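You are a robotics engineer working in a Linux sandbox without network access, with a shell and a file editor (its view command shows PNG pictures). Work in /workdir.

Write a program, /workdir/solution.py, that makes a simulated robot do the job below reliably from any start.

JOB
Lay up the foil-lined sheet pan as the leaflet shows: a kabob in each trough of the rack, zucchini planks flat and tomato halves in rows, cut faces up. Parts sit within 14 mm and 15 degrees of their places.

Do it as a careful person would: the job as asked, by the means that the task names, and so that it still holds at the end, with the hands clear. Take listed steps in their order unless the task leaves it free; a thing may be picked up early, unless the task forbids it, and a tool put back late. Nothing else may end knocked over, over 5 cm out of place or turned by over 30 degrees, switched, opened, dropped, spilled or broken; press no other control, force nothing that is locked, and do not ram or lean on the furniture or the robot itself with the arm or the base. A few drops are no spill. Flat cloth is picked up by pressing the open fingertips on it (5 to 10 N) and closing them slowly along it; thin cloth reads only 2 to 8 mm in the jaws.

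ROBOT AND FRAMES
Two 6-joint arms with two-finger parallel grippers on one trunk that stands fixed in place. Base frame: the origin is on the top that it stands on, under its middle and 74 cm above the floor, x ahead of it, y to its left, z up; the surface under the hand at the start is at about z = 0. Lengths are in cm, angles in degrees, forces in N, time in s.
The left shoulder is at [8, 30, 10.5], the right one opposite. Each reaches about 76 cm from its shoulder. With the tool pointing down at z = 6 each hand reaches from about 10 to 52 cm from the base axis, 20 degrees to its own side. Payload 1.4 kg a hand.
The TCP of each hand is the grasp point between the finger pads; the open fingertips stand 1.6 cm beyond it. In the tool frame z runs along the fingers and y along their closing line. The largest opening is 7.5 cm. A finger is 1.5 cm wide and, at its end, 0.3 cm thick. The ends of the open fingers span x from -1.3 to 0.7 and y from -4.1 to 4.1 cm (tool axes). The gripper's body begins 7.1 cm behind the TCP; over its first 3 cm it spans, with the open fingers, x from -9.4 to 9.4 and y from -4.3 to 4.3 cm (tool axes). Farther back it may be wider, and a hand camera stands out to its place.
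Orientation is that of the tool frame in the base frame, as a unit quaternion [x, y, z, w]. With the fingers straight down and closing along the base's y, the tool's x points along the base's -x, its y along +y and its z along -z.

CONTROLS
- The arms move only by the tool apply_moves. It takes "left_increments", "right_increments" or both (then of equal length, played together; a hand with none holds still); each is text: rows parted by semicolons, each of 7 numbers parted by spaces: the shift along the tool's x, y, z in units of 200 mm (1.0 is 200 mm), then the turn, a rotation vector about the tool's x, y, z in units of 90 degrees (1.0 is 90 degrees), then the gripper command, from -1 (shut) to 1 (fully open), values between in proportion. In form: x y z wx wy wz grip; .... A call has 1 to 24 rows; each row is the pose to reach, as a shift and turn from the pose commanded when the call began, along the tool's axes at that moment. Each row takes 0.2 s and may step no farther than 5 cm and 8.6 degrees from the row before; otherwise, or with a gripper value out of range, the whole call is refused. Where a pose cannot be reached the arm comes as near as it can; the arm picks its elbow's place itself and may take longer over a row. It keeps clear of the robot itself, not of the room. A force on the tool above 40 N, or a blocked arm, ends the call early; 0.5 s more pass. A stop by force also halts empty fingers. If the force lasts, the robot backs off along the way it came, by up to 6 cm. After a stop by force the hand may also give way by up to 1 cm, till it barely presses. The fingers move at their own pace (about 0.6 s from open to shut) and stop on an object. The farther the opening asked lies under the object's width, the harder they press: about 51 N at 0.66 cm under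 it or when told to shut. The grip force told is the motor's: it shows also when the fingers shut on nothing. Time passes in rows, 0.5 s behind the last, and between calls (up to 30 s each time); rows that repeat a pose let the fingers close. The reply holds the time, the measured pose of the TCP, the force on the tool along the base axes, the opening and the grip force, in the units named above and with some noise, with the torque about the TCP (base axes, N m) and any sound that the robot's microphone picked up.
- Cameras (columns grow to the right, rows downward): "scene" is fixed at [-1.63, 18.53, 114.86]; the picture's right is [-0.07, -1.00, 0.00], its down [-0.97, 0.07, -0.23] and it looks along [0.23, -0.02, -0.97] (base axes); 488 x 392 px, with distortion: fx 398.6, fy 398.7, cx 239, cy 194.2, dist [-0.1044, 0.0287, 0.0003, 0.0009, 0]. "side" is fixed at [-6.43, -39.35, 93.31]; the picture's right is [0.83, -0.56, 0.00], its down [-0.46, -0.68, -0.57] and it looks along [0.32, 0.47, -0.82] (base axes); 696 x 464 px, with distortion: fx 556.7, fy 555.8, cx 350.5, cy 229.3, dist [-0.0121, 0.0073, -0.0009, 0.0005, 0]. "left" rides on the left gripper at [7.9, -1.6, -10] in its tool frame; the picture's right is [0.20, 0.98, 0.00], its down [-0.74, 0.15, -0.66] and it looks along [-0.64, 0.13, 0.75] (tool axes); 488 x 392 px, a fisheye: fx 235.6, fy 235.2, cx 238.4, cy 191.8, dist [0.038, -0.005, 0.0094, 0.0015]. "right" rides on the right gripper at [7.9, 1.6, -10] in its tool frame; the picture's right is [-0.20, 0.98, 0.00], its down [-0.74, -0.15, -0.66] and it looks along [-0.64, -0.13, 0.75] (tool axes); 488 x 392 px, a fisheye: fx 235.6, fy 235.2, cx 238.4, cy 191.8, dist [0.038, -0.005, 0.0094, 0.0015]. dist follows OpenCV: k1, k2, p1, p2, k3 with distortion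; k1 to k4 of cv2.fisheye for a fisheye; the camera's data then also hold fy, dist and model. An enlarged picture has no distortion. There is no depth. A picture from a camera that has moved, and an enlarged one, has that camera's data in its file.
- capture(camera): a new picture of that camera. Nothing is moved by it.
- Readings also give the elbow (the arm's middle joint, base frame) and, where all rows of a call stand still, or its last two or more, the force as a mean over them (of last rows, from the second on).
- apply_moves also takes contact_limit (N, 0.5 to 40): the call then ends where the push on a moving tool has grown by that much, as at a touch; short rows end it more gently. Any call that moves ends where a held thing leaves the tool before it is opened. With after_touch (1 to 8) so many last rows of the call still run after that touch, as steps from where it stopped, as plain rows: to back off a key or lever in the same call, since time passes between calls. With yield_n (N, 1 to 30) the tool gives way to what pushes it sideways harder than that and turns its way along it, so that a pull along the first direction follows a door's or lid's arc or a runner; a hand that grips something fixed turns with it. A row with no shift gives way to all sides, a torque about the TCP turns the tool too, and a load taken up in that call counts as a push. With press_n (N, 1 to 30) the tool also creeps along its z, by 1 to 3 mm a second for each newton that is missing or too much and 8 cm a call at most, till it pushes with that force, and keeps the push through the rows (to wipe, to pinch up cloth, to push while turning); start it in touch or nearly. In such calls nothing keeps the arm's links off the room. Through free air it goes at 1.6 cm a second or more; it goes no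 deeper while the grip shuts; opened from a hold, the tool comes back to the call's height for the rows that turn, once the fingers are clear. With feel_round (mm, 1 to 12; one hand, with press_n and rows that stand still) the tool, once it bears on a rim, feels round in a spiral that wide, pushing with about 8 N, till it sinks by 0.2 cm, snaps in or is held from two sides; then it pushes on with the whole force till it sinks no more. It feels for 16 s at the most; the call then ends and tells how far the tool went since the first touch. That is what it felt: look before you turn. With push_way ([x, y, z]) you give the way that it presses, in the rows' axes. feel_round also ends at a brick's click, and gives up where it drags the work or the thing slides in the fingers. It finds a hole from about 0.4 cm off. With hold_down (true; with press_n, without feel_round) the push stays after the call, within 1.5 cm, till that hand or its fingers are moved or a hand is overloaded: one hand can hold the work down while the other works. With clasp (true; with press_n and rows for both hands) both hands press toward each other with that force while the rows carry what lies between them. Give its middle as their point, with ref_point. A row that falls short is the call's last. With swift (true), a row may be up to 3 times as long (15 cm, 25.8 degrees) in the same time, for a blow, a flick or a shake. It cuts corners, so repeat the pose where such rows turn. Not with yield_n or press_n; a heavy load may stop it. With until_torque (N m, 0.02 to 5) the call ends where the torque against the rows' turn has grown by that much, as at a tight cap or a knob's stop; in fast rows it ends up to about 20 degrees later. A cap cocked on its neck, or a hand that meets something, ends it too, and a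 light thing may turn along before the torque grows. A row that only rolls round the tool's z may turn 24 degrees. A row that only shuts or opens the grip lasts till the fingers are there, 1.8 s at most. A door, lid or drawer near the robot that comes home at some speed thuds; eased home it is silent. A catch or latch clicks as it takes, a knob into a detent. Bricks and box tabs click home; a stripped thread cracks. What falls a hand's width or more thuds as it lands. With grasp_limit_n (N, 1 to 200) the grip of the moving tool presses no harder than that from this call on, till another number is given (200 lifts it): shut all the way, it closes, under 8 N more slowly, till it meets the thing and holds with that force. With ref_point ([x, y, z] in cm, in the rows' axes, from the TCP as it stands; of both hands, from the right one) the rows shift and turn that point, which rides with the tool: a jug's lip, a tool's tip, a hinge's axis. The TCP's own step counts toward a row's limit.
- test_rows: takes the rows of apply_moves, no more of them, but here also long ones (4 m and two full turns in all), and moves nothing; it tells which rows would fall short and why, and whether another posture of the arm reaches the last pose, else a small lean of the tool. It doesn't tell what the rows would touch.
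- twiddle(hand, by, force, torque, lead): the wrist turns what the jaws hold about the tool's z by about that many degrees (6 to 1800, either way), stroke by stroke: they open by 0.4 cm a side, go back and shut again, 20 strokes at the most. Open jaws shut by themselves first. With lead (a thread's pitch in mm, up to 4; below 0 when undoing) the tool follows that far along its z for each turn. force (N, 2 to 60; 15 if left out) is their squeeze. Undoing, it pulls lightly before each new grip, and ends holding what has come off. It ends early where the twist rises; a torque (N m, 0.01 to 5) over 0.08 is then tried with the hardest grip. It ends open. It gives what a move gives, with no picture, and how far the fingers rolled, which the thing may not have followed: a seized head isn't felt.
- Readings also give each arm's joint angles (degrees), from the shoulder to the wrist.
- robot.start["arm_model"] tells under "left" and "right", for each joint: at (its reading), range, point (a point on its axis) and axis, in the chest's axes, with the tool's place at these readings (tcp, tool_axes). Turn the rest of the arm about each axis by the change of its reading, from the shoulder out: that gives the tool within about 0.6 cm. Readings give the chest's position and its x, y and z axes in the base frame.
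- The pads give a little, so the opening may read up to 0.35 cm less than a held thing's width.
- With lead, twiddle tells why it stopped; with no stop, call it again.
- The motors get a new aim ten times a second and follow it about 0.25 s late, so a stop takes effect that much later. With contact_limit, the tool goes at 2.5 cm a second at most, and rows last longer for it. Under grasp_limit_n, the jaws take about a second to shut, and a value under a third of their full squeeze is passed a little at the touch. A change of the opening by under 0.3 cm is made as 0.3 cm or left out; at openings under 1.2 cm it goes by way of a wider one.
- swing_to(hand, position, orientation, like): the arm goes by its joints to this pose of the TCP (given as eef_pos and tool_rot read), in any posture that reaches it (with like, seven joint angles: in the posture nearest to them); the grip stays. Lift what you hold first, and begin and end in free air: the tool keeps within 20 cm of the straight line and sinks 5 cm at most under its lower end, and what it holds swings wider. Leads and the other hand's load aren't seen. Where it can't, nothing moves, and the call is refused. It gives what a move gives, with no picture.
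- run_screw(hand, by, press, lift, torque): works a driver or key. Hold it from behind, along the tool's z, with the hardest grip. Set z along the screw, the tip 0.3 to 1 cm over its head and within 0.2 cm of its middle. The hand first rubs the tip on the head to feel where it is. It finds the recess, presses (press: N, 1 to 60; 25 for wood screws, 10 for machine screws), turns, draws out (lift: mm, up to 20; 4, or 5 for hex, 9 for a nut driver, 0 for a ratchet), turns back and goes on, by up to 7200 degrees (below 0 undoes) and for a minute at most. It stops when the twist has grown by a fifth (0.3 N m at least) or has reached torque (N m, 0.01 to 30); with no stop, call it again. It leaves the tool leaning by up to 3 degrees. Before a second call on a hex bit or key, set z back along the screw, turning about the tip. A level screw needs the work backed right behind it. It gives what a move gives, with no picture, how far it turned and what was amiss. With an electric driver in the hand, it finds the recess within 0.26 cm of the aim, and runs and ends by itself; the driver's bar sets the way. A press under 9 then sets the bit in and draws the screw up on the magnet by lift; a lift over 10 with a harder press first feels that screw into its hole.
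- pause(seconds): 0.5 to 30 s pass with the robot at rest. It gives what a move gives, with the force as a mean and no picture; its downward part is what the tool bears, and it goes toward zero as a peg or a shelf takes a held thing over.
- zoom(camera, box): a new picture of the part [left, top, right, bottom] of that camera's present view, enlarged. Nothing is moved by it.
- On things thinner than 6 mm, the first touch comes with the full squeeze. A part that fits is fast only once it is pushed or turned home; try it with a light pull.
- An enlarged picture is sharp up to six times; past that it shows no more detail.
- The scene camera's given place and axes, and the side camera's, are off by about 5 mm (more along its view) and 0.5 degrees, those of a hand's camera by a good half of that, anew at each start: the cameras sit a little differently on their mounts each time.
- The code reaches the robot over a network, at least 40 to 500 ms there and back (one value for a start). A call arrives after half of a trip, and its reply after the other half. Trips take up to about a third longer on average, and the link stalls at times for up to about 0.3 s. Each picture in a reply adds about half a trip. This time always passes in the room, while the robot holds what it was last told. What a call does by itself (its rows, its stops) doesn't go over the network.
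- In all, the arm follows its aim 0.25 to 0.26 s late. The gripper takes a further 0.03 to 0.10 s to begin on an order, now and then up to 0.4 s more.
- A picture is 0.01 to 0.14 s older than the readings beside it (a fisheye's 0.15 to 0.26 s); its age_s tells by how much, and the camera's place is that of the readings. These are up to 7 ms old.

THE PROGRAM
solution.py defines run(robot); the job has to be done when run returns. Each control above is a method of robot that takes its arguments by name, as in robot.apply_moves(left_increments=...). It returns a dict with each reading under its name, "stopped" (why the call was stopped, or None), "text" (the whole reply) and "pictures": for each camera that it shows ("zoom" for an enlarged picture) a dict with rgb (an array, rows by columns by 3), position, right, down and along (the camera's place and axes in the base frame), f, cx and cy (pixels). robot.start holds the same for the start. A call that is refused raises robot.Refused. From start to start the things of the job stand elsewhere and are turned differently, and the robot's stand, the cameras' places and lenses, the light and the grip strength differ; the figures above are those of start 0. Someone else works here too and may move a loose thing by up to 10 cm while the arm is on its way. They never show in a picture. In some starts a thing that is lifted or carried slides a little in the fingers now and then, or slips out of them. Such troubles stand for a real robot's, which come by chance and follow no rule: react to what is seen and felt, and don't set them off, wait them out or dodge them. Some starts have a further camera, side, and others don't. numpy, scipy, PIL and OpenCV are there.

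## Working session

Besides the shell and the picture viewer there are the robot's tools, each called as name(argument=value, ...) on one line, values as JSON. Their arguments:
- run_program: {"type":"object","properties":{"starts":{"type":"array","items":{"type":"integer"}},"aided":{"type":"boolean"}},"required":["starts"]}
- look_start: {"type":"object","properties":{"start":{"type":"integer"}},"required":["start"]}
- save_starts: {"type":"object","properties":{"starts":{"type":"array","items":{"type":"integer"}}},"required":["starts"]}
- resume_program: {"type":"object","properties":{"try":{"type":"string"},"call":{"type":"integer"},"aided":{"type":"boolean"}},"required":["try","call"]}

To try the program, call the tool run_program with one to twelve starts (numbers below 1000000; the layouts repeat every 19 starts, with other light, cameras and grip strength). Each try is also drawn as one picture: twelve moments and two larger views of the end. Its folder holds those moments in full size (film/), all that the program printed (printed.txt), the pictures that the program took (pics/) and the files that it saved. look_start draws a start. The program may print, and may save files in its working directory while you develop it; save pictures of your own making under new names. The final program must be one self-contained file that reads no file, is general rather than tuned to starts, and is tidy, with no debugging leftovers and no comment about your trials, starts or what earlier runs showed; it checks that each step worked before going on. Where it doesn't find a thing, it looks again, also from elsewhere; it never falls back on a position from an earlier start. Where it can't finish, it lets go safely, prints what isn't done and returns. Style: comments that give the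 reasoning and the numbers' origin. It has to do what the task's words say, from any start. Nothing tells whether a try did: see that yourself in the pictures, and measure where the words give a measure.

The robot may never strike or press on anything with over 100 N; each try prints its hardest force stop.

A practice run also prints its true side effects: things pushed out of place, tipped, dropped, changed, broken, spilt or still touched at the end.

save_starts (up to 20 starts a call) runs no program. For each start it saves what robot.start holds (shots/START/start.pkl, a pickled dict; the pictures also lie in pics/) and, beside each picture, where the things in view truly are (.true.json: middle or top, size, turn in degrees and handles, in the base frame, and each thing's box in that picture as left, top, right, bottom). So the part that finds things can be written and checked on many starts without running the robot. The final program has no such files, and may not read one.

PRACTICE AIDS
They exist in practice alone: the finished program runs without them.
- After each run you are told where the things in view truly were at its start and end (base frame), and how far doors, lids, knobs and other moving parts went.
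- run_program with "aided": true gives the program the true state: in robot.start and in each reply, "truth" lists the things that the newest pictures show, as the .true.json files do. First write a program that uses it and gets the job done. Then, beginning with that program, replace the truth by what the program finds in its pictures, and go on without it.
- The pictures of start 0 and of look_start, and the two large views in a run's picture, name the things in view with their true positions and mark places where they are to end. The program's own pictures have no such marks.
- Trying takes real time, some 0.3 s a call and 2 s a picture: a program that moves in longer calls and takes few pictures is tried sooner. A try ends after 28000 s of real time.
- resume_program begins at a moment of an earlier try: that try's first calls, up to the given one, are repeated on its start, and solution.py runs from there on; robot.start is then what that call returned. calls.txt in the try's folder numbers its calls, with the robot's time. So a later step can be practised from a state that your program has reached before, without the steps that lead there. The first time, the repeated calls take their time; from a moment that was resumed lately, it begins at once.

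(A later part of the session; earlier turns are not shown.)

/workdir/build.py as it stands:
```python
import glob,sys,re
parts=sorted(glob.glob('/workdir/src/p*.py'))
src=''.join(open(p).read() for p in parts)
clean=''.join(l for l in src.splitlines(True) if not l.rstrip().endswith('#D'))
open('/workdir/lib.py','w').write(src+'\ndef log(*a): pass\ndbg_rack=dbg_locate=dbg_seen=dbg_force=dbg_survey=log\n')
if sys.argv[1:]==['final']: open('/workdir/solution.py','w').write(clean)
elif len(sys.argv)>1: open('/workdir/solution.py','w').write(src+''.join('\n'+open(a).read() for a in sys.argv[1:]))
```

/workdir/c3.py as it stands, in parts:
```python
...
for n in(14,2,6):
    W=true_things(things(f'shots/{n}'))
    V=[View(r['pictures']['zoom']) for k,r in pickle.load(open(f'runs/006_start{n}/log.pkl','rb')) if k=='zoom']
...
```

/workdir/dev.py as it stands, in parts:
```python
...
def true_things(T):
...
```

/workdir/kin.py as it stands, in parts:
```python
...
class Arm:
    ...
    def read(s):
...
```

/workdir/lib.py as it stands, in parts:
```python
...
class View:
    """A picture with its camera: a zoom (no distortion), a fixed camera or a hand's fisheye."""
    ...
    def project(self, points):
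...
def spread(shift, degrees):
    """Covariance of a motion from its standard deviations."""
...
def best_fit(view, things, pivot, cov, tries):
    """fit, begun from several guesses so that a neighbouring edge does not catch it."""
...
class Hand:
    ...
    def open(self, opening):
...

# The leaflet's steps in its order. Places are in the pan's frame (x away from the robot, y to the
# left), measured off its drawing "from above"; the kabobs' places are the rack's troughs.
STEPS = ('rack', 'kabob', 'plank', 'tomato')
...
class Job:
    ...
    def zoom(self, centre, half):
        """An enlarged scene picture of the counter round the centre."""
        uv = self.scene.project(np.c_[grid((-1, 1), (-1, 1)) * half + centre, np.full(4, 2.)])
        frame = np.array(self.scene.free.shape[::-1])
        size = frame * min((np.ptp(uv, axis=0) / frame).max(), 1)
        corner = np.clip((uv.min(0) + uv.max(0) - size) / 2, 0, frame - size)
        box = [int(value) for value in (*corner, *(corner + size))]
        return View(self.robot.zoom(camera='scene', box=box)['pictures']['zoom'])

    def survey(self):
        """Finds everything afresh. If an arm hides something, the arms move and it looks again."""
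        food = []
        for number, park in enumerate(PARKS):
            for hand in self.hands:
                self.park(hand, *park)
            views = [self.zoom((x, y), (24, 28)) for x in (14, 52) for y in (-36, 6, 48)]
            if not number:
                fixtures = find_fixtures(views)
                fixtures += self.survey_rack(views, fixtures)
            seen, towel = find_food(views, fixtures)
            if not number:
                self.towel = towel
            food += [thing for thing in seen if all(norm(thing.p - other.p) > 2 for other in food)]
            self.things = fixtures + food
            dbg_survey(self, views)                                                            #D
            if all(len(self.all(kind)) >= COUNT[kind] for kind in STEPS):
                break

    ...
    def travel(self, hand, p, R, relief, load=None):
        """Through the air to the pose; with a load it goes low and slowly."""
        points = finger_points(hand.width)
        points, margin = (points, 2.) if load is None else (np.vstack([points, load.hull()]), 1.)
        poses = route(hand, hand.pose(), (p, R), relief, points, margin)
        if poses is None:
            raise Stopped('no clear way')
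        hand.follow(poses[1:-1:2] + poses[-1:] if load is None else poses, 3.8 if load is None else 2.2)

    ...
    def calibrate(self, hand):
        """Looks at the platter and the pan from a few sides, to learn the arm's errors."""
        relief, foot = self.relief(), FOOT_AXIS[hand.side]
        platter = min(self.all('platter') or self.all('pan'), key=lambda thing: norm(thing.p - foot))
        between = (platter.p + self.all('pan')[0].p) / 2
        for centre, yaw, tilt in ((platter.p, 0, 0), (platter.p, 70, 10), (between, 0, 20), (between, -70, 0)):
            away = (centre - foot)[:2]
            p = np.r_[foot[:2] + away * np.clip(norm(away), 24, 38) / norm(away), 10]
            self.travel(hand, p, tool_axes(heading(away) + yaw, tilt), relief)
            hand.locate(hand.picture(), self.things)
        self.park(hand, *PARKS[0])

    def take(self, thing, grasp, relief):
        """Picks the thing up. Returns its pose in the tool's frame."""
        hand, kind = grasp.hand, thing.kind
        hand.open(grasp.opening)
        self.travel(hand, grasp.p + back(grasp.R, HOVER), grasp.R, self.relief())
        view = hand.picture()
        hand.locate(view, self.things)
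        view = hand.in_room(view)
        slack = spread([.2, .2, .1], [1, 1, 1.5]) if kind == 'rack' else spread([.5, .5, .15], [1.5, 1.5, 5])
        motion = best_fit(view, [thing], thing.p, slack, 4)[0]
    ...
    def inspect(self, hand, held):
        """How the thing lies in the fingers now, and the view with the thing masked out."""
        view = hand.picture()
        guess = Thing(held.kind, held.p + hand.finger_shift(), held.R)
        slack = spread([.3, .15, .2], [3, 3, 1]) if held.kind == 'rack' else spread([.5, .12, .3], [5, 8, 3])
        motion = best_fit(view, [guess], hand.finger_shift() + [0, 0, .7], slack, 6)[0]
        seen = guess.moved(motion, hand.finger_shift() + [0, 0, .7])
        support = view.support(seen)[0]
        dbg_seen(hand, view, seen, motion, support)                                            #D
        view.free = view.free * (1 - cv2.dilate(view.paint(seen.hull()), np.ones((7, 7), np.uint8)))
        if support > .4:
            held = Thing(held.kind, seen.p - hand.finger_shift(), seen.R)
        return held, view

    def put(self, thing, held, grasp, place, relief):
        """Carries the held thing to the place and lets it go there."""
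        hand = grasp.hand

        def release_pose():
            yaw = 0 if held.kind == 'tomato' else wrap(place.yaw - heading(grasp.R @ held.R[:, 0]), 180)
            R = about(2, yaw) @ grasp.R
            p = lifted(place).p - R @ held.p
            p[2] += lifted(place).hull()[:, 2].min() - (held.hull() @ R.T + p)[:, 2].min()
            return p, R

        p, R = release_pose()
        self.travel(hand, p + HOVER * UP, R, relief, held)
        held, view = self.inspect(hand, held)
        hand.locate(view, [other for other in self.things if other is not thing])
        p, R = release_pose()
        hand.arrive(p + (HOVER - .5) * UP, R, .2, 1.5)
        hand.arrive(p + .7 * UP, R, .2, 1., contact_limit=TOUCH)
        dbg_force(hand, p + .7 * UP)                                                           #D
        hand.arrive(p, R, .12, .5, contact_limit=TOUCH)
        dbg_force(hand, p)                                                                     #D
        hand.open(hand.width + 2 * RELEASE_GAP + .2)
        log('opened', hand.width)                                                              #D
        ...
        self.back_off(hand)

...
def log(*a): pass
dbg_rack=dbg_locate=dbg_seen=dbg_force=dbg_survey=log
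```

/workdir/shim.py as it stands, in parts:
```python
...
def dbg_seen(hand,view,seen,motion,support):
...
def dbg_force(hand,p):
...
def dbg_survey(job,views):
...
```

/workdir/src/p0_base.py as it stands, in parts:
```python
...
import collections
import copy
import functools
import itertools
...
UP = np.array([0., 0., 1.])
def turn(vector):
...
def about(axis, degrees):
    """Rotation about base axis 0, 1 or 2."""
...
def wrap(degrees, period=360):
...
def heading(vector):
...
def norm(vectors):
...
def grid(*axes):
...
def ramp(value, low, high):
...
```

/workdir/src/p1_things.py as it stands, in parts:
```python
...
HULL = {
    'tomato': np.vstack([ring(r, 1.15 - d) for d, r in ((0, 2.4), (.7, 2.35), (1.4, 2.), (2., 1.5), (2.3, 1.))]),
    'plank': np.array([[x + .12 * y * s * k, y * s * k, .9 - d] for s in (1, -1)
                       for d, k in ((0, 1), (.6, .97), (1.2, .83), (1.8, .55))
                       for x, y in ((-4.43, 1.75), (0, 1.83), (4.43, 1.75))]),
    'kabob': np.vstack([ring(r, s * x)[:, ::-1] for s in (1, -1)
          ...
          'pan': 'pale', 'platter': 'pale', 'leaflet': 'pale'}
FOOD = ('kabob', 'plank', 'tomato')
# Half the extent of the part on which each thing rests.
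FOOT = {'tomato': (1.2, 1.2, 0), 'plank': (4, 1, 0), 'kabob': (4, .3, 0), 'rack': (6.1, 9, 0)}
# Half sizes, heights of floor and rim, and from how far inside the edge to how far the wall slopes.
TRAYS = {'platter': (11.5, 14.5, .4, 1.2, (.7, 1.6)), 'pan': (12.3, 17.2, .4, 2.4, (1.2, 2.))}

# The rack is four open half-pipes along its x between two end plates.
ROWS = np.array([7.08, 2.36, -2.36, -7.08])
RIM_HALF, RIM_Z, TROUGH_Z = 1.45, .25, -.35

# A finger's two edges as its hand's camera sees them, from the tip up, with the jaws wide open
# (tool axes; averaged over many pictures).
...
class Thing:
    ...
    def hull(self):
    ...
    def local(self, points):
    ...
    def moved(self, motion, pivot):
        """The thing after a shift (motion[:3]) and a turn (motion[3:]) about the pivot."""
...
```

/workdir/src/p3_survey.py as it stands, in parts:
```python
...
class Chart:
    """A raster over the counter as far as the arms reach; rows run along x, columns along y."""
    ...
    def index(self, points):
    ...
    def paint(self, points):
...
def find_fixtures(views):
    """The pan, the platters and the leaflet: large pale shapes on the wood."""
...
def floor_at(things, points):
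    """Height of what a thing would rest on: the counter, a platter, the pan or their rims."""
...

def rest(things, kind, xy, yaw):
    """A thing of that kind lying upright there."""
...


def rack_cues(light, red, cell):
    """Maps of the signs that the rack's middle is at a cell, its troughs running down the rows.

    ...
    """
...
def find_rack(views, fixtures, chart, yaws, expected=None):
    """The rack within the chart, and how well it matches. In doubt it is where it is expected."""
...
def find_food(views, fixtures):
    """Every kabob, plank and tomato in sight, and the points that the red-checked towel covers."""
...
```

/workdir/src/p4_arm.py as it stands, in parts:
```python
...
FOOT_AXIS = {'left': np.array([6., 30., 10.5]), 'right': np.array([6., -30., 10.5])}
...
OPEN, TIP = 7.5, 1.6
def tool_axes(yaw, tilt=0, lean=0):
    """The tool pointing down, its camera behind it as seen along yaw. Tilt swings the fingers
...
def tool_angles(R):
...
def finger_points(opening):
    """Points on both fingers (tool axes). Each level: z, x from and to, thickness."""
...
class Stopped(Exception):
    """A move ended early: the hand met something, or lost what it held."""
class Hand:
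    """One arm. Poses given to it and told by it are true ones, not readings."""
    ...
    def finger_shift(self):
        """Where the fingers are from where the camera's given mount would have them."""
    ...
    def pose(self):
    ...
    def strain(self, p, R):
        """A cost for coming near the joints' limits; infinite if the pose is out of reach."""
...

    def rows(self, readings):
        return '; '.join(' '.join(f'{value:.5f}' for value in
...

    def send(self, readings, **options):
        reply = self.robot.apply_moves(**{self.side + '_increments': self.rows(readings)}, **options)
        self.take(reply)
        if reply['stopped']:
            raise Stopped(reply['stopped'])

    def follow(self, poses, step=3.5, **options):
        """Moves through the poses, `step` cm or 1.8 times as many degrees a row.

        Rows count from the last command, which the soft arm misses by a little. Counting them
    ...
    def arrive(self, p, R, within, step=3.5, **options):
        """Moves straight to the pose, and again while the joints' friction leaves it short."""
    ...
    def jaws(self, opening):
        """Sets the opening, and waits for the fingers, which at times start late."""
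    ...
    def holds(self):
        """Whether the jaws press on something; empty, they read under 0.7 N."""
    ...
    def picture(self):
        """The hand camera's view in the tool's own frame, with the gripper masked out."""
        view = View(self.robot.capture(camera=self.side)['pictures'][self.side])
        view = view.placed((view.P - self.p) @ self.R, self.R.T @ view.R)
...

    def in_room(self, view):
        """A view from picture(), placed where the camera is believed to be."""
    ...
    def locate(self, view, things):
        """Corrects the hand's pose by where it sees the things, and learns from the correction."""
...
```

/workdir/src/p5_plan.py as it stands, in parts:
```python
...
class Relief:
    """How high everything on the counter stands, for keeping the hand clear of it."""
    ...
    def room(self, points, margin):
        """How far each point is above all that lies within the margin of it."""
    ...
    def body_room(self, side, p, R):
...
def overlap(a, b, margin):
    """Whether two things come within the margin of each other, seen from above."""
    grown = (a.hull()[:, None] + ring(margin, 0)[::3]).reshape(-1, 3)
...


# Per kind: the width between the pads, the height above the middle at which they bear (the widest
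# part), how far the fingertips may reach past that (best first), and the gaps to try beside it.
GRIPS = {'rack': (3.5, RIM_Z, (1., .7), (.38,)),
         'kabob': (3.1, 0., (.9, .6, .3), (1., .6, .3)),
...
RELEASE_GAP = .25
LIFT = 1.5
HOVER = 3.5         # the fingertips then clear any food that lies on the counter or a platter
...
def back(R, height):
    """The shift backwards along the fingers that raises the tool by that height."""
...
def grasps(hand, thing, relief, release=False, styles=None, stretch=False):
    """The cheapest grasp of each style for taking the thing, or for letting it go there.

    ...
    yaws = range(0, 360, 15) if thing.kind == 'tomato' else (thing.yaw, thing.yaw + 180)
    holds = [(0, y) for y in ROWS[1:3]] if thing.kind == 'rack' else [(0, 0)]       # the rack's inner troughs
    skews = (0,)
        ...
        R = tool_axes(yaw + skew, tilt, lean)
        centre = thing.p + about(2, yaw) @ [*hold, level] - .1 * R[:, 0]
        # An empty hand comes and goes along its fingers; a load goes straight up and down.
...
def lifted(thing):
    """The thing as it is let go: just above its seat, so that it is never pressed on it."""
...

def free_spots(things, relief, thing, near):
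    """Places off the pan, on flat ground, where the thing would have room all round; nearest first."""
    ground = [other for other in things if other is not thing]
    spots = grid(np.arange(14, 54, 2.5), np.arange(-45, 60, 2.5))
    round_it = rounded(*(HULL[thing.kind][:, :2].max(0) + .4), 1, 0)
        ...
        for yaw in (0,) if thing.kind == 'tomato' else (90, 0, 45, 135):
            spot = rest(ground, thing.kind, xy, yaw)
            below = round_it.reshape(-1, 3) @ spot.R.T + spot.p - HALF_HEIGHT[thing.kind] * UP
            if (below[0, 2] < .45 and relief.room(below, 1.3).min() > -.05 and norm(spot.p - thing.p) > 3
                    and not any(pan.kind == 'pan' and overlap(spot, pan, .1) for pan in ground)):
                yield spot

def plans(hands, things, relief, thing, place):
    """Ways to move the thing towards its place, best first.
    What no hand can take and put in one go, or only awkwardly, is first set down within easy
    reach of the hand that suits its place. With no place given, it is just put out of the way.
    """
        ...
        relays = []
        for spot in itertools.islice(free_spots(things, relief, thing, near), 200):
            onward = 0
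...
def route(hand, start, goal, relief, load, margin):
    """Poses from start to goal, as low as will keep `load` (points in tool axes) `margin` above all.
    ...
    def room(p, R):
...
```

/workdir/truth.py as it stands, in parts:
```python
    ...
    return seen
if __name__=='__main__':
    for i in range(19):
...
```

```bash
cd /workdir; python3 - <<'E'
def sub(f,a,b):
    s=open(f).read();assert s.count(a)==1,(f,a,s.count(a));open(f,'w').write(s.replace(a,b))
sub('src/p1_things.py',"""# Half the extent of the part on which each thing rests.
FOOT = {'tomato': (1.2, 1.2, 0), 'plank': (4, 1, 0), 'kabob': (4, .3, 0), 'rack': (6.1, 9, 0)}
""","""# The points on which each thing may rest.
UNDERSIDE = {
    'tomato': HULL['tomato'][48:],
    'plank': np.vstack([grid(np.linspace(-4.3, 4.3, 21), (-y, y), [z]) for y, z in ((1, -.9), (1.5, -.3))]),
    'kabob': np.array([[x, 0, np.interp(abs(x), (2.5, 4.1, 4.8), (-1.55, -1.25, -.8))] for x in np.linspace(-4.8, 4.8, 25)]),
    'rack': grid((-6.1, 6.1), np.linspace(-9.4, 9.4, 41), [-1.3]),
}
""")
f='src/p3_survey.py'
s=open(f).read()
a=s.index("def rest(things");b=s.index("def rack_cues")
s=s[:a]+'''SLOPES = grid(*[np.linspace(-.4, .4, 41)] * 2)


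def rest(things, kind, xy, yaw):
    """A thing of that kind lying there, as low as it can: tilted where an edge holds up one end."""
    thing = Thing(kind, [*xy, 0], about(2, yaw))
    under = UNDERSIDE[kind]
    points = under @ thing.R.T + thing.p
    z = floor_at(things, points)
    for rack in things:
        if rack.kind == 'rack' and kind != 'rack':
            x, y, _ = np.abs(rack.local(points)).T
            top = np.where(np.abs(y[:, None] - ROWS).min(1) < .8, TROUGH_Z, RIM_Z - .1)
            z = np.where((x < 6.3) & (y < 8.7), rack.p[2] + np.where(x > 5.85, 1.3, top), z)
    slopes = SLOPES if np.ptp(z) > .02 else np.zeros((1, 2))
    heights = (z - under[:, 2] - slopes @ under[:, :2].T).max(1)
    best = (heights + .3 * norm(slopes)).argmin()       # in doubt, level
    return Thing(kind, [*xy, heights[best]], thing.R @ turn([slopes[best, 1], -slopes[best, 0], 0]))


'''+s[b:]
open(f,'w').write(s)
sub('src/p5_plan.py',"centre = thing.p + about(2, yaw) @ [*hold, level] - .1 * R[:, 0]","centre = thing.p + thing.R @ about(2, yaw - thing.yaw) @ [*hold, level] - .1 * R[:, 0]")
E
cat > src/p6_job.py <<'E'

# ---------------------------------------------------------------- the job

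# The leaflet's steps in its order. Places are in the pan's frame (x away from the robot, y to the
# left), measured off its drawing "from above"; the kabobs' places are the rack's troughs.
STEPS = ('rack', 'kabob', 'plank', 'tomato')
PLACES = {'rack': [(0, 8.5)],
          'plank': [(x, -3.65) for x in (7.25, 2.42, -2.42, -7.25)],
          'tomato': [(x, -11.8) for x in (6.5, 0, -6.5)]}
COUNT = {'rack': 1, 'kabob': 4, 'plank': 4, 'tomato': 3}
# Soft food dents from 7 N, and a grip by force overshoots at the touch. So the jaws are sent to a
# set opening just under the width: that presses food with 3 to 6 N, and the steel rack with 25.
SQUEEZED = {'rack': 2.9, 'kabob': 2.9, 'plank': 3.5, 'tomato': 4.5}
TOUCH = 8           # N; well above what the joints' friction shows in a slow move
# Where the arms wait (azimuth outwards, radius): behind the work, or else spread to either side.
PARKS = ((125, 22), (20, 36), (75, 19))
ROUNDS = 45         # twelve moves do the job; the rest is for relays and mishaps


class Job:
    def __init__(self, robot):
        self.robot = robot
        self.hands = [Hand(robot, side) for side in ('left', 'right')]
        self.scene = View(robot.start['pictures']['scene'])
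        self.things, self.towel = [], np.zeros((0, 3))
        self.moves = collections.Counter()              # made so far for each step
        self.setbacks = 0                               # moves in a row that failed

    def all(self, kind):
        return [thing for thing in self.things if thing.kind == kind]

    def others(self, thing):
        return [other for other in self.things if other is not thing]

    def relief(self, without=None):
        return Relief(self.others(without), self.towel)

    # ---- looking

    def zoom(self, centre, half):
        """An enlarged scene picture of the counter round the centre."""
        uv = self.scene.project(np.c_[grid((-1, 1), (-1, 1)) * half + centre, np.full(4, 2.)])
        frame = np.array(self.scene.free.shape[::-1])
        size = frame * min((np.ptp(uv, axis=0) / frame).max(), 1)
        corner = np.clip((uv.min(0) + uv.max(0) - size) / 2, 0, frame - size)
        box = [int(value) for value in (*corner, *(corner + size))]
        return View(self.robot.zoom(camera='scene', box=box)['pictures']['zoom'])

    def overview(self, park):
        for hand in self.hands:
            self.park(hand, *park)
        return [self.zoom((x, y), (24, 28)) for x in (14, 52) for y in (-36, 6, 48)]

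    def survey(self):
        """Finds everything afresh."""
        views, expected = self.overview(PARKS[0]), self.all('rack')
        self.things = []
        self.towel = self.note(views, expected)

    def note(self, views, racks=()):
        """Adds what the views show and is not known yet. Returns the points that the towel covers."""
        if not self.all('pan'):
            self.things = find_fixtures(views)
        for expected in [] if self.all('rack') else [*racks, None]:
            # A close picture of where the rack should be, or else of wherever it seems to be.
            rough = expected or find_rack(views, self.things, Chart(.2, (0, -24), (64, 76)), range(0, 180, 3))[0]
            close = self.zoom(rough.p[:2], (15, 15))
            rack, match = find_rack([close], self.things, Chart(.08, rough.p[:2] - 16, rough.p[:2] + 16),
                                    rough.yaw + np.arange(-4, 4.1, .8), expected)
            dbg_rack(self, close, rack, match, self.things)                                    #D
            if match > (1.4 if expected else 1.1):
                self.things.append(rack)
                break
        food, towel = find_food(views, self.things)
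        self.things += [thing for thing in food if all(norm(thing.p - other.p) > 2.5 for other in self.all(thing.kind))]
        dbg_survey(self, views)                                                                #D
        return towel

    def other_views(self):
        """Views from elsewhere: with the arms parked differently, then from each hand all round it."""
        for park in PARKS[1:]:
            yield self.overview(park)
        for hand, other in (self.hands, self.hands[::-1]):
            self.park(other, *PARKS[0])
            for azimuth, (radius, yaw) in itertools.product((-70, -25, 20, 65), ((20, -80), (30, 0))):
                if self.look_from(hand, *hand.station(azimuth, radius, 15, yaw)):
                    view = hand.picture()
                    hand.locate(view, self.things)
                    yield [hand.in_room(view)]

    def search(self, kind, count):
        """Looks on until that many things of the kind are known."""
        log('SEARCH', kind)                                                                    #D
        for views in self.other_views():
            self.note(views)
            if len(self.all(kind)) >= count:
                break
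        for hand in self.hands:
            self.park(hand, *PARKS[0])

    # ---- moving

    def travel(self, hand, p, R, relief, load=None):
        """Through the air to the pose; with a load it goes low and slowly."""
        points = finger_points(hand.width)
        points, margin = (points, 2.) if load is None else (np.vstack([points, load.hull()]), 1.)
        poses = route(hand, hand.pose(), (p, R), relief, points, margin)
        if poses is None:
            raise Stopped('there is no clear way')
        hand.follow(poses[1:-1:2] + poses[-1:] if load is None else poses, 3.8 if load is None else 2.2)

    def look_from(self, hand, p, R):
        """Takes the empty hand there, if it can."""
        try:
            self.travel(hand, p, R, self.relief())
        except Stopped:
            return False
        return True

    def park(self, hand, azimuth, radius):
        p, R = hand.station(azimuth, radius, 13)
        if norm(hand.pose()[0] - p) > 3 and not self.look_from(hand, p, R):
            # From a tight spot, up and in towards the shoulder is the way out.
            p_now, R_now = hand.pose()
            self.look_from(hand, p_now + back(R_now, 3), R_now) or hand.follow([(p_now + back(R_now, 3), R_now)], 1.)
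            self.travel(hand, p, R, self.relief())
        if hand.grip < 1:
            hand.jaws(OPEN)                             # after a grip, the jaws are exact again only from here

    def calibrate(self, hand):
        """Looks at the platter and the pan from a few sides, to learn the arm's errors."""
        foot = FOOT_AXIS[hand.side]
        platter = min(self.all('platter') or self.all('pan'), key=lambda thing: norm(thing.p - foot))
        between = (platter.p + self.all('pan')[0].p) / 2
        for centre, yaw, tilt in ((platter.p, 0, 0), (platter.p, 70, 10), (between, 0, 20), (between, -70, 0)):
            away = (centre - foot)[:2]
            p = np.r_[foot[:2] + away * np.clip(norm(away), 24, 38) / norm(away), 10]
            if self.look_from(hand, p, tool_axes(heading(away) + yaw, tilt)):
                hand.locate(hand.picture(), self.things)
        self.park(hand, *PARKS[0])

    def take(self, thing, grasp):
        """Picks the thing up. Returns its pose in the tool's frame."""
        hand, kind = grasp.hand, thing.kind
        hand.jaws(grasp.opening)
        self.travel(hand, grasp.p + back(grasp.R, HOVER), grasp.R, self.relief())
        view = hand.picture()
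        hand.locate(view, self.things)
        view = hand.in_room(view)
        slack = spread([.2, .2, .1], [1, 1, 1.5]) if kind == 'rack' else spread([.5, .5, .15], [1.5, 1.5, 5])
        if thing.R[2, 2] < .9999:                       # on an edge, its height and tilt are only guessed
            slack = slack + spread([0, 0, .25], [3, 3, 0])
        motion = best_fit(view, [thing], thing.p, slack, 4)[0]
        seen = thing.moved(motion, thing.p)
        support = view.support(seen)[0]
        dbg_seen(hand, view, seen, motion, support)                                            #D
        if support < .5:
            raise Stopped('it is no longer where it was')
        swing = about(2, 0 if kind == 'tomato' else np.degrees(motion[5]))
        p, R = seen.p + swing @ (grasp.p - thing.p), swing @ grasp.R
        hand.arrive(p + back(R, HOVER - 1), R, .2, 1.5)
        hand.arrive(p + back(R, .7), R, .2, 1., contact_limit=TOUCH)
        dbg_force(hand, p + back(R, .7))                                                       #D
        hand.arrive(p, R, .12, .5, contact_limit=TOUCH)
        dbg_force(hand, p)                                                                     #D
        for further in (0, .3, .6):                     # the jaws make no smaller steps
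            hand.jaws(SQUEEZED[kind] - further)
            log('shut', hand.width, hand.force)                                                #D
            if hand.holds():
                break
        else:
            raise Stopped('the jaws closed on nothing')
        p, R = hand.pose()
        seen = seen.moved(np.r_[np.zeros(5), np.radians(grasp.skew)], p + R[:, 2])
        held = Thing(kind, (seen.p - p) @ R, R.T @ seen.R)
        held.p[1] = -grasp.style.across                 # the jaws centre it
        hand.follow([(p + LIFT * UP, R), (p + LIFT * UP + back(R, HOVER - LIFT), R)], 1.)
        return self.inspect(hand, held)[0]

    def inspect(self, hand, held):
        """How the thing lies in the fingers now, and the view with the thing masked out."""
        if not hand.holds():
            raise Stopped('it slipped out of the fingers')
        view = hand.picture()
        guess, pads = Thing(held.kind, held.p + hand.finger_shift(), held.R), hand.finger_shift() + [0, 0, .7]
        slack = spread([.3, .15, .2], [3, 3, 1]) if held.kind == 'rack' else spread([.5, .12, .3], [5, 8, 3])
        motion = best_fit(view, [guess], pads, slack, 6)[0]
        seen = guess.moved(motion, pads)
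        support = view.support(seen)[0]
        dbg_seen(hand, view, seen, motion, support)                                            #D
        view.free = view.free * (1 - cv2.dilate(view.paint(seen.hull()), np.ones((7, 7), np.uint8)))
        if support > .4:
            held = Thing(held.kind, seen.p - hand.finger_shift(), seen.R)
        return held, view

    def put(self, thing, held, grasp, place):
        """Carries the held thing to the place and lets it go there."""
        hand, relief = grasp.hand, self.relief(thing)
        p, R = release_pose(held, grasp, place, relief)
        self.travel(hand, p + HOVER * UP, R, relief, held)
        held, view = self.inspect(hand, held)
        hand.locate(view, self.others(thing))
        log('  pan support', hand.in_room(view).support(self.all('pan')[0]))                    #D
        p, R = release_pose(held, grasp, place, relief)
        hand.arrive(p + (HOVER - .5) * UP, R, .2, 1.5)
        hand.arrive(p + .7 * UP, R, .2, 1., contact_limit=TOUCH)
        dbg_force(hand, p + .7 * UP)                                                           #D
        with contextlib.suppress(Stopped):              # a touch this low is the seat itself
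            hand.arrive(p, R, .12, .5, contact_limit=TOUCH)
        dbg_force(hand, p)                                                                     #D
        self.things = self.others(thing) + [place]
        self.let_go(hand)

    def let_go(self, hand):
        """Opens just enough not to touch the neighbours, and draws back along the fingers."""
        hand.jaws(max(hand.width + 2 * RELEASE_GAP + .2, 0))
        log('opened', hand.width)                                                              #D
        p, R = hand.pose()
        hand.follow([(p + back(R, max(7 - p[2], 1)), R)], 1.2)

    def carry_out(self, plan):
        """Makes the move. After a mishap the hand ends empty and clear, ready for a new survey."""
        hand, held = plan.take.hand, None
        try:
            held = self.take(plan.thing, plan.take)
            self.put(plan.thing, held, plan.put, plan.place)
            self.setbacks = 0
        except Stopped as reason:
            print(f'The {plan.thing.kind} needs another try: {reason}.')
            self.setbacks += 1
            if held is not None and hand.holds():
                with contextlib.suppress(Stopped):      # back where it came from
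                    return self.put(plan.thing, held, plan.take, plan.thing)
            with contextlib.suppress(Stopped):
                if hand.holds():                        # or at least down onto whatever is below
                    p, R = hand.pose()
                    hand.follow([(np.r_[p[:2], plan.take.p[2]], R)], .5, contact_limit=4)
            self.let_go(hand)

    # ---- deciding

    def places(self, kind):
        pan = self.all('pan')[0]
        if kind == 'kabob':
            rack = self.all('rack')[0]
            spots = sorted((rack.p + y * rack.R[:, 1] for y in ROWS), key=lambda p: -p[0])
            return [rest([pan, rack], kind, p[:2], rack.yaw) for p in spots]
        return [rest([pan], kind, (pan.p + pan.R @ [x, y, 0])[:2], pan.yaw + 90) for x, y in PLACES[kind]]

    def state(self, kind):
        """The step's empty places, far ones first, and its things that are not in place.

        While a step is in hand, its things must lie well within the 1.4 cm and 15 degrees that
        are allowed. Later on, or after some tries, only what is near those limits is mended.
        """
        fussy = self.moves[kind] < COUNT[kind] + 5 and not any(self.moves[later] for later in STEPS[STEPS.index(kind) + 1:])
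        shift, degrees = ((.6, 3) if fussy else (1.1, 6)) if kind == 'rack' else ((.8, 9) if fussy else (1.15, 12))

        def fits(thing, place):
            return (norm((thing.p - place.p)[:2]) < shift
                    and (kind == 'tomato' or abs(wrap(thing.yaw - place.yaw, 180)) < degrees))

        places, things = self.places(kind), self.all(kind)
        return ([place for place in places if not any(fits(thing, place) for thing in things)],
                [thing for thing in things if not any(fits(thing, place) for place in places)])

    def crowding(self, thing, spot, margin):
        """The other parts that lie on or near the spot; the rack that bears a thing does not count."""
        return [other for other in self.others(thing) if other.kind in STEPS and overlap(spot, other, margin)
                and not (other.kind == 'rack' and spot.p[2] > other.p[2] + .4)]

    def choose(self, options):
        """The best plan that has a clear way. After repeated setbacks, another one than before."""
        def passable(plan):
            take, put = plan.take, plan.put
            fingers = finger_points(take.opening)
            load = np.vstack([fingers, (plan.thing.hull() - take.p) @ take.R])
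            above = take.p + back(take.R, HOVER), take.R
            return (route(take.hand, take.hand.pose(), above, self.relief(), fingers, 2.)
                    and route(take.hand, above, (put.p + HOVER * UP, put.R), self.relief(plan.thing), load, 1.))

        options = sorted(options, key=lambda plan: plan.cost)[:40]
        skip = 2 * max(self.setbacks - 1, 0) % max(len(options), 1)
        return next(filter(passable, options[skip:] + options[:skip]), None)

    def plan_step(self, kind, empty, loose):
        """The next move of a step: a thing to an empty place, or else out of the way of one."""
        options = []
        for thing in loose:
            free = [place for place in empty if not self.crowding(thing, place, .2)]
            if free and not (kind == 'rack' and self.crowding(thing, thing, .1)):
                # Filling from the far side, the hand never has to pass over what it has laid.
                place = min(free, key=lambda place: norm(place.p - thing.p))
                place = place if norm(place.p - thing.p) < 4 else free[0]
                options += [plan._replace(cost=plan.cost + norm(thing.p - place.p) / 10)
                            for plan in plans(self.hands, self.things, self.relief(thing), thing, place)[:12]]
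        plan = self.choose(options)
        for margin in (.2, 1., 3., 8.):
            if plan is None:
                culprits = {other for thing in loose for spot in [thing] + empty for other in self.crowding(thing, spot, margin)}
                plan = self.choose(option for other in culprits if other.kind in FOOD
                                   for option in plans(self.hands, self.things, self.relief(other), other, None)[:4])
        return plan

    def next_move(self):
        """The next move in the leaflet's order. None if all is done, or nothing more can be."""
        for kind in STEPS:
            empty, loose = self.state(kind)
            if empty and not loose:
                self.search(kind, len(self.all(kind)) + 1)
                empty, loose = self.state(kind)
            if empty:
                self.moves[kind] += 1
                return self.plan_step(kind, empty, loose)
        return None

    def work(self):
        for number in range(ROUNDS + 1):
            self.survey()
            if not self.all('pan'):
                self.search('pan', 1)
            if not self.all('pan'):
                raise Stopped('the pan is not to be seen')
            if number == 0:
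                for hand in self.hands:
                    self.calibrate(hand)
                continue
            plan = self.next_move() if number < ROUNDS else None
            if plan is None:
                return
            log('MOVE', plan.thing.kind, plan.thing.p, plan.thing.yaw, '->', plan.place.p, plan.take.hand.side, np.array(plan.take.style), 'lean', tool_angles(plan.take.R)[2], 'skew', plan.take.skew, plan.take.opening, plan.take.cost, plan.put.cost)  #D
            self.carry_out(plan)

    def report(self):
        ready = self.all('pan') and self.all('rack')
        lacking = {kind: len(self.state(kind)[0]) if ready else COUNT[kind] for kind in STEPS}
        if any(lacking.values()):
            print('Not in place: ' + ', '.join(f'{count} x {kind}' for kind, count in lacking.items() if count))
        else:
            print('The pan is laid up as the leaflet shows.')


def run(robot):
    job = Job(robot)
    try:
        job.work()
    except Stopped as reason:
        print(f'Giving up: {reason}.')
    job.report()
E
python3 - <<'E'
def sub(f,a,b):
    s=open(f).read();assert s.count(a)==1,(f,a,s.count(a));open(f,'w').write(s.replace(a,b))
import os;os.chdir('/workdir')
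sub('src/p0_base.py',"import copy\n","import contextlib\nimport copy\n")
sub('src/p4_arm.py',"    def rows(self, readings):",'''    def station(self, azimuth, radius, z, yaw=0):
        """An upright pose by its place round the arm's foot; angles count outwards."""
        sign = 1 if self.side == 'left' else -1
        return (np.r_[FOOT_AXIS[self.side][:2] + radius * about(2, sign * azimuth)[:2, 0], z],
                tool_axes(sign * (azimuth + yaw)))

    def rows(self, readings):''')
sub('src/p4_arm.py',"""        reply = self.robot.apply_moves(**{self.side + '_increments': self.rows(readings)}, **options)
        self.take(reply)
        if reply['stopped']:
            raise Stopped(reply['stopped'])
""","""        try:
            reply = self.robot.apply_moves(**{self.side + '_increments': self.rows(readings)}, **options)
        except self.robot.Refused as refusal:
            raise Stopped(f'a move was refused ({refusal})') from refusal
        self.take(reply)
        if reply['stopped']:
            raise Stopped(str(reply['stopped']).split('): ', 1)[-1].split(';')[0])
""")
sub('src/p5_plan.py',"def free_spots(",'''def release_pose(held, grasp, place, relief):
    """The planned pose for letting go, corrected for how the thing truly lies in the fingers."""
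    hand, goal = grasp.hand, lifted(place)
    yaw = 0 if held.kind == 'tomato' else wrap(place.yaw - heading(grasp.R @ held.R[:, 0]), 180)
    level = about(2, yaw) @ grasp.R
    axes = level @ held.R
    # A slant of a few degrees is within the error of measuring it; a kabob's roll does not matter.
    slant = np.cross(axes[:, 2], place.R[:, 2])
    if held.kind == 'kabob':
        slant = np.cross(axes[:, 0], place.R[:, 0]) * np.sign(axes[:, 0] @ place.R[:, 0])
    slant *= ramp(np.degrees(norm(slant)), *((1.5, 3) if held.kind == 'rack' else (4, 8)))
    for share in (1, .6, .3, 0):
        R = turn(share * slant) @ level
        p = goal.p - R @ held.p
        p[2] += goal.hull()[:, 2].min() - (held.hull() @ R.T + p)[:, 2].min()
        if (max(hand.strain(p, R), hand.strain(p + HOVER * UP, R)) < np.inf and relief.body_room(hand.side, p, R).min() > .3
                and relief.room(finger_points(hand.width + 2 * RELEASE_GAP) @ R.T + p, .2).min() > 0):
            break
    return p, R


def free_spots(''')
E
cat > c6.py <<'E'
from dev import *
from truth import things
import sys
class FR:
    def __init__(s,st): s.start=st
def layout(n):
    st=pickle.load(open(f'shots/{n}/start.pkl','rb'));J=Job(FR(st));T=things(f'shots/{n}');J.things=true_things(T)
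    pan=J.all('pan')[0]
    if not J.all('leaflet'): J.things+=[t for t in find_fixtures([J.scene]) if t.kind=='leaflet' and abs(t.p[0]-pan.p[0]-18)<4 and abs(t.p[1]-pan.p[1])<4] or [Thing('leaflet',[pan.p[0]+18,pan.p[1],0],np.eye(3))]
    J.things=[rest(J.things,t.kind,t.p[:2],t.yaw) if t.kind in STEPS else t for t in J.things]
    tw=[t for t in T if 'towel' in t['name']]
    if tw: J.towel=grid(np.arange(-9,9,.2),np.arange(-9,9,.2),[0])+tw[0]['centre']
    for h in J.hands: h.p,h.R=h.station(125,22,13)
    return J
def dry(J,verbose=True):
    for k in range(24):
        t0=time.time();m=J.next_move()
        if m is None: break
        _,thing,take,put,place=m;h=take.hand
        J.things=J.others(thing)+[place]
        r=route(h,(put.p+back(put.R,max(7-put.p[2],1)),put.R),h.station(125,22,13),J.relief(),finger_points(5),2)
        relay=not any(norm(place.p-q.p)<.1 for q in J.places(thing.kind))
        if verbose and (relay or take.cost+put.cost>2 or not r or time.time()-t0>8): print(thing.kind,thing.p[:2],'RELAY %s'%place.p[:2] if relay else '',h.side[0],np.array(take.style),np.array([tool_angles(take.R)[2],take.skew,take.opening,take.cost,put.cost]),'' if r else 'NOHOME',round(time.time()-t0,1))
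    print(k,'moves',end=' ');J.report()
if __name__=='__main__':
  for n in map(int,sys.argv[1:]):
    J=layout(n);print('==',n);dry(J)
E
python3 build.py; (python3 c6.py 2 8 16 17 0 1 3 4 5 6 > o1.txt 2>&1 &) ; python3 c6.py 7 9 10 11 12 13 14 15 18 > o2.txt 2>&1; sleep 20; cat o1.txt o2.txt
```

```text
== 7
kabob [57.8 54. ]  l [0.  0.  0.  0.  0.6] [15.    0.    5.1   2.11  0.45]  1.7
kabob [50.7 68.2]  l [-10.    0.    0.    0.    0.6] [15.    0.    4.3   2.2   0.75]  1.4
kabob [41.7 65.7]  l [25.   0.   0.   0.   0.3] [-8.    0.    5.1   2.1   1.59]  0.8
plank [49.3 -8.4] RELAY [21.5 12.5] r [10.  0.  0.  0.  1.] [0.   0.   4.9  0.35 0.11]  2.2
plank [ 42.5 -18.9] RELAY [21.5  7.5] r [0. 0. 0. 0. 1.] [0.  0.  5.7 0.  0. ]  1.1
14 moves The pan is laid up as the leaflet shows.
== 9
12 moves The pan is laid up as the leaflet shows.
== 10
12 moves The pan is laid up as the leaflet shows.
== 11
12 moves The pan is laid up as the leaflet shows.
== 12
kabob [61.6 50.8]  l [-20.    0.    0.    0.    0.6] [-15.     0.     5.1    2.79   1.05]  0.7
plank [ 41.2 -14.4] RELAY [24.   7.5] r [0. 0. 0. 0. 1.] [0.  0.  5.7 0.  0. ]  2.2
13 moves The pan is laid up as the leaflet shows.
== 13
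kabob [48.3 42. ] RELAY [44. 45.] l [10.   0.   0.   0.   0.9] [0.   0.   4.3  0.35 0.11]  0.9
kabob [44. 45.] RELAY [41.5 47.5] l [0.  0.  0.  0.  0.9] [0.  0.  5.1 0.  0. ]  0.9
kabob [41.5 47.5] RELAY [44. 45.] l [0.  0.  0.  0.  0.9] [0.  0.  5.1 0.  0. ]  1.1
kabob [44. 45.] RELAY [41.5 47.5] l [0.  0.  0.  0.  0.9] [0.  0.  5.1 0.  0. ]  1.0
kabob [41.5 47.5] RELAY [44. 45.] l [0.  0.  0.  0.  0.9] [0.  0.  5.1 0.  0. ]  1.1
kabob [44. 45.] RELAY [41.5 47.5] l [0.  0.  0.  0.  0.9] [0.  0.  5.1 0.  0. ]  1.0
kabob [41.5 47.5] RELAY [44. 45.] l [0.  0.  0.  0.  0.9] [0.  0.  5.1 0.  0. ]  1.1
kabob [44. 45.] RELAY [41.5 47.5] l [0.  0.  0.  0.  0.9] [0.  0.  5.1 0.  0. ]  1.0
kabob [41.5 47.5] RELAY [44. 45.] l [0.  0.  0.  0.  0.9] [0.  0.  5.1 0.  0. ]  1.1
kabob [44. 45.] RELAY [41.5 47.5] l [0.  0.  0.  0.  0.9] [0.  0.  5.1 0.  0. ]  1.0
kabob [41.5 47.5] RELAY [44. 45.] l [0.  0.  0.  0.  0.9] [0.  0.  5.1 0.  0. ]  1.1
kabob [44. 45.] RELAY [41.5 47.5] l [0.  0.  0.  0.  0.9] [0.  0.  5.1 0.  0. ]  1.0
kabob [41.5 47.5] RELAY [44. 45.] l [0.  0.  0.  0.  0.9] [0.  0.  5.1 0.  0. ]  1.1
kabob [44. 45.] RELAY [41.5 47.5] l [0.  0.  0.  0.  0.9] [0.  0.  5.1 0.  0. ]  1.0
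kabob [41.5 47.5] RELAY [44. 45.] l [0.  0.  0.  0.  0.9] [0.  0.  5.1 0.  0. ]  1.1
kabob [44. 45.] RELAY [41.5 47.5] l [0.  0.  0.  0.  0.9] [0.  0.  5.1 0.  0. ]  1.0
kabob [41.5 47.5] RELAY [44. 45.] l [0.  0.  0.  0.  0.9] [0.  0.  5.1 0.  0. ]  1.1
kabob [44. 45.] RELAY [41.5 47.5] l [0.  0.  0.  0.  0.9] [0.  0.  5.1 0.  0. ]  1.0
kabob [41.5 47.5] RELAY [44. 45.] l [0.  0.  0.  0.  0.9] [0.  0.  5.1 0.  0. ]  1.1
kabob [44. 45.] RELAY [41.5 47.5] l [0.  0.  0.  0.  0.9] [0.  0.  5.1 0.  0. ]  1.0
kabob [41.5 47.5] RELAY [44. 45.] l [0.  0.  0.  0.  0.9] [0.  0.  5.1 0.  0. ]  1.1
kabob [44. 45.] RELAY [41.5 47.5] l [0.  0.  0.  0.  0.9] [0.  0.  5.1 0.  0. ]  1.0
kabob [41.5 47.5] RELAY [44. 45.] l [0.  0.  0.  0.  0.9] [0.  0.  5.1 0.  0. ]  1.1
kabob [44. 45.] RELAY [41.5 47.5] l [0.  0.  0.  0.  0.9] [0.  0.  5.1 0.  0. ]  1.0
23 moves Not in place: 1 x rack, 4 x kabob, 4 x plank, 3 x tomato
== 14
kabob [63.1 39.7]  l [25.   0.   0.   0.   0.6] [ -8.   -18.     6.04   3.22   1.14]  3.6
tomato [ 62.9 -20.8]  r [31.   0.   0.   0.   1.2] [0.   0.   6.6  1.07 1.07]  1.7
12 moves The pan is laid up as the leaflet shows.
== 15
plank [ 61.6 -32.1]  r [ 10.  -14.    0.    0.    0.5] [-14.     0.     5.7    2.29   2.03]  1.1
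12 moves The pan is laid up as the leaflet shows.
== 18
12 moves The pan is laid up as the leaflet shows.
```

```bash
cd /workdir; sleep 30; cut -c1-150 o1.txt | awk '!s[$0]++' | head -60; cat > d3.py <<'E'
from c6 import *
J=layout(13);r=J.all('rack')[0];print(r.p,r.yaw,r.R[2],[ (t.kind,t.p) for t in J.crowding(r,r,.1)])
pl=J.places('rack')[0];print(pl.p)
rel=J.relief(r)
for h in J.hands: print(len(grasps(h,r,rel)),len(grasps(h,lifted(pl),rel,True)))
P=plans(J.hands,J.things,rel,r,pl);print(len(P))
for t in J.things: print(t.kind,t.p,round(t.yaw))
E
python3 d3.py
```

```text
[25.   47.6   1.54] 25.000000000000004 [0.04 0.   1.  ] []
[37.9  26.29  1.7 ]
0 44
0 0
0
pan [38.2 17.8  1.2] 2
rack [25.   47.6   1.54] 25
kabob [47.1  56.3   1.95] 148
plank [17.8 11.2  0.9] 89
kabob [61.5  52.1   1.55] 45
plank [36.1 -8.4  1.3] -93
kabob [36.9  69.9   1.55] 155
plank [ 46.9 -19.1   1.3] 179
kabob [48.3  42.    1.95] -6
plank [49.3 -8.4  1.3] -95
tomato [16.2   0.8   1.15] -113
tomato [ 27.4  -14.5    1.65] 56
tomato [ 57.8  -12.7    1.15] -11
platter [ 39.4 -13.5   0.6] -90
platter [39.4 49.5  0.6] -90
leaflet [56.2 17.8  0. ] 0
```

```bash
cd /workdir; cat > d3.py <<'E'
from c6 import *
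for n in range(19):
    T=things(f'shots/{n}');tt=true_things(T);J=layout(n)
    for a,b in zip(tt,J.things):
        if a.kind in STEPS and (abs(a.p[2]-b.p[2])>.12 or b.R[2,2]<.9999): print(n,a.kind,a.p,b.p[2].round(2),np.degrees(np.arccos(b.R[2,2])).round(1),[t.get('tilt') for t in T if t['centre']==list(a.p)])
E
python3 d3.py; cut -c1-150 o1.txt | awk '!s[$0]++' | head -60
```

```text
0 rack [16.2 51.   1.8] 1.3 0.0 [1]
0 kabob [35.1 54.4  1.9] 1.55 0.0 [0]
0 kabob [48.6 43.6  1.8] 1.55 0.0 [3]
0 kabob [33.2 45.3  1.9] 1.55 0.0 [0]
2 rack [24.4 39.6  1.8] 1.92 3.2 [3]
3 tomato [ 30.3 -47.    1.3] 1.15 0.0 [6]
5 rack [26.  34.9  1.8] 1.92 3.2 [0]
6 kabob [45.1 23.1  2. ] 2.05 2.3 [0]
7 rack [20.8 50.4  1.7] 1.54 2.3 [3]
7 tomato [ 44.4 -27.1   1.3] 1.15 0.0 [5]
9 rack [25.1 34.3  1.8] 1.54 2.3 [1]
9 tomato [ 51.5 -37.6   1.6] 1.72 8.9 [0]
10 rack [21.6 27.6  1.8] 1.54 2.3 [1]
10 plank [ 36.7 -40.1   1.3] 1.34 2.3 [0]
12 kabob [56.  39.1  1.7] 1.55 0.0 [2]
12 tomato [ 50.6 -26.8   1.6] 1.67 6.9 [0]
13 rack [25.  47.6  1.8] 1.54 2.3 [0]
13 tomato [ 27.4 -14.5   1.6] 1.65 5.1 [0]
15 kabob [46.5 22.6  1.9] 2.01 1.1 [0]
```

```bash
cd /workdir; pkill -f c6.py; python3 - <<'E'
def sub(f,a,b):
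    s=open(f).read();assert s.count(a)==1,(f,a,s.count(a));open(f,'w').write(s.replace(a,b))
sub('src/p1_things.py',"""    'rack': grid((-6.1, 6.1), np.linspace(-9.4, 9.4, 41), [-1.3]),
""","""    'rack': np.vstack([grid((-6.1, 6.1), np.linspace(-9.4, 9.4, 41), [-1.3]), grid(np.linspace(-5.5, 5.5, 21), ROWS, [-.6])]),
""")
s=open('src/p1_things.py').read()
blk="""# The rack is four open half-pipes along its x between two end plates.
ROWS = np.array([7.08, 2.36, -2.36, -7.08])
RIM_HALF, RIM_Z, TROUGH_Z = 1.45, .25, -.35

"""
s=s.replace(blk,'').replace("# The points on which each thing may rest.","\n"+blk+"# The points on which each thing may rest.")
open('src/p1_things.py','w').write(s)
sub('src/p5_plan.py',"holds = [(0, y) for y in ROWS[1:3]] if thing.kind == 'rack' else [(0, 0)]       # the rack's inner troughs",
"holds = grid((0, -2.5, 2.5), ROWS[1:3]).tolist() if thing.kind == 'rack' else [(0, 0)]      # its inner troughs")
sub('src/p5_plan.py',"'rack': (3.5, RIM_Z, (1., .7), (.38,))","'rack': (3.5, RIM_Z, (1., .7, .45), (.38,))")
f='src/p6_job.py'
s=open(f).read()
a=s.index("    def plan_step(");b=s.index("    def next_move(")
s=s[:a]+'''    def deliveries(self, loose, empty, gone=()):
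        """Plans that bring a loose thing towards an empty place, were the things in `gone` away."""
        for thing in loose:
            things = [other for other in self.others(thing) if other not in gone]
            free = [place for place in empty if not crowding(things, place, .2)]
            if free and not (thing.kind == 'rack' and crowding(things, thing, .1)):
                # Filling from the far side, the hand never has to pass over what it has laid.
                place = min(free, key=lambda place: norm(place.p - thing.p))
                place = place if norm(place.p - thing.p) < 4 else free[0]
                for plan in plans(self.hands, things, Relief(things, self.towel), thing, place)[:12]:
                    yield plan._replace(cost=plan.cost + norm(thing.p - place.p) / 10)

    def plan_step(self, empty, loose):
        """The next move of a step: a thing to an empty place, or else a hindrance out of the way."""
        plan = self.choose(self.deliveries(loose, empty))
        for margin, thing in itertools.product((.2, 1.5, 4., 12.), loose):
            if plan is not None:
                break
            spots = [thing] + empty
            near = {other for spot in spots for other in crowding(self.others(thing), spot, margin) if other.kind in FOOD}
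            if near and any(self.deliveries([thing], empty, near)):
                plan = self.choose(
                    option for other in near
                    for option in plans(self.hands, self.others(other), self.relief(other), other, None,
                                        lambda aside: not crowding(spots, aside, margin + 1))[:4])
        return plan

'''+s[b:]
a=s.index("    def crowding(");b=s.index("    def choose(")
s=s[:a]+s[b:]
s=s.replace("return self.plan_step(kind, empty, loose)","return self.plan_step(empty, loose)")
open(f,'w').write(s)
f='src/p5_plan.py'
sub(f,"# Per kind: the width between",'''def crowding(things, spot, margin):
    """The parts that lie on or near the spot; the rack that bears it does not count."""
    return [thing for thing in things if thing.kind in STEPS and overlap(spot, thing, margin)
            and not (thing.kind == 'rack' and spot.p[2] > thing.p[2] + .6)]


# Per kind: the width between''')
sub(f,"""    ground = [other for other in things if other is not thing]
    spots =""","    spots =")
sub(f,"rest(ground, thing.kind, xy, yaw)","rest(things, thing.kind, xy, yaw)")
sub(f,"for pan in ground)","for pan in things)")
sub(f,"def plans(hands, things, relief, thing, place):","def plans(hands, things, relief, thing, place, suits=bool):")
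sub(f,"With no place given, it is just put out of the way.","With no place given, it is just put out of the way,\n    on a spot that `suits`.")
sub(f,"itertools.islice(free_spots(things, relief, thing, near), 200)","itertools.islice(filter(suits, free_spots(things, relief, thing, near)), 200)")
sub('src/p6_job.py',"STEPS = ('rack', 'kabob', 'plank', 'tomato')\n","")
sub('src/p6_job.py',"# The leaflet's steps in its order. Places","# Places")
sub('src/p1_things.py',"FOOD = ('kabob', 'plank', 'tomato')\n","FOOD = ('kabob', 'plank', 'tomato')\nSTEPS = ('rack', *FOOD)         # in the leaflet's order\n")
E
python3 build.py; (timeout 400 python3 -u c6.py 2 8 16  > o1.txt 2>&1 &) ; timeout 400 python3 -u c6.py 13 17 0 1 3 4 5 6 > o2.txt 2>&1; cut -c1-150 o1.txt o2.txt | awk '!s[$0]++ || /moves/' | head -70
```

```text
== 2
kabob [60.  34.3]  l [31.   0.   0.   0.   0.6] [-15.     0.     4.3    3.38   1.52]  6.1
kabob [68.8 40.6]  l [0.  0.  0.  0.  0.3] [-33.     0.     3.7    7.89   0.9 ]  3.3
plank [ 31.5 -14. ]  r [0.   0.   0.   0.   0.75] [0.   0.   4.3  1.22 0.97]  1.0
tomato [ 66.3 -26.8]  r [36.   0.   0.   0.   1.2] [0.   0.   6.6  1.44 1.44]  1.1
12 moves The pan is laid up as the leaflet shows.
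== 8
kabob [52.8 68.3]  l [36.   0.   0.   0.   0.9] [0.   0.   5.1  1.44 1.98]  4.0
kabob [60.9 51.5]  l [0.  0.  0.  0.  0.6] [22.    0.    3.7   4.    0.45]  3.6
plank [42.7 -9.2] RELAY [19. 10.] r [0. 0. 0. 0. 1.] [0.  0.  5.7 0.  0. ]  5.4
plank [49.3 -8.4] RELAY [19.  12.5] r [10.  0.  0.  0.  1.] [0.   0.   4.9  0.35 0.11]  4.6
10 moves Not in place: 1 x plank, 3 x tomato
== 16
11 moves Not in place: 1 x tomato
== 13
kabob [61.5 52.1]  l [36.   0.   0.   0.   0.9] [0.   0.   5.1  1.44 1.98]  0.8
plank [49.3 -8.4]  r [25.  0.  0.  0.  1.] [0.   0.   4.9  0.95 1.29]  1.8
12 moves The pan is laid up as the leaflet shows.
== 17
rack [20.1 28.8] RELAY [46.5 45. ] l [-20.     0.     0.     2.36   1.  ] [0.   0.   4.26 0.44 0.44]  2.8
plank [ 22.8 -47.6]  r [0. 0. 0. 0. 1.] [0.   0.   4.3  1.84 0.6 ]  0.8
13 moves The pan is laid up as the leaflet shows.
== 0
12 moves The pan is laid up as the leaflet shows.
== 1
12 moves The pan is laid up as the leaflet shows.
== 3
plank [11.2 -7.9]  r [31.  0.  0.  0.  1.] [0.   0.   5.7  1.15 1.67]  0.9
12 moves The pan is laid up as the leaflet shows.
== 4
12 moves The pan is laid up as the leaflet shows.
== 5
plank [ 16.2 -28.3]  r [ 0.  14.   0.   0.   0.5] [14.    0.    5.7   1.96  2.5 ]  0.9
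tomato [ 65.5 -31. ]  r [31.   0.   0.   0.   1.2] [0.   0.   6.6  1.36 1.07]  1.0
12 moves The pan is laid up as the leaflet shows.
== 6
kabob [61.6 33.5]  l [0.  0.  0.  0.  0.6] [15.    0.    5.1   1.85  0.45]  0.9
12 moves The pan is laid up as the leaflet shows.
```

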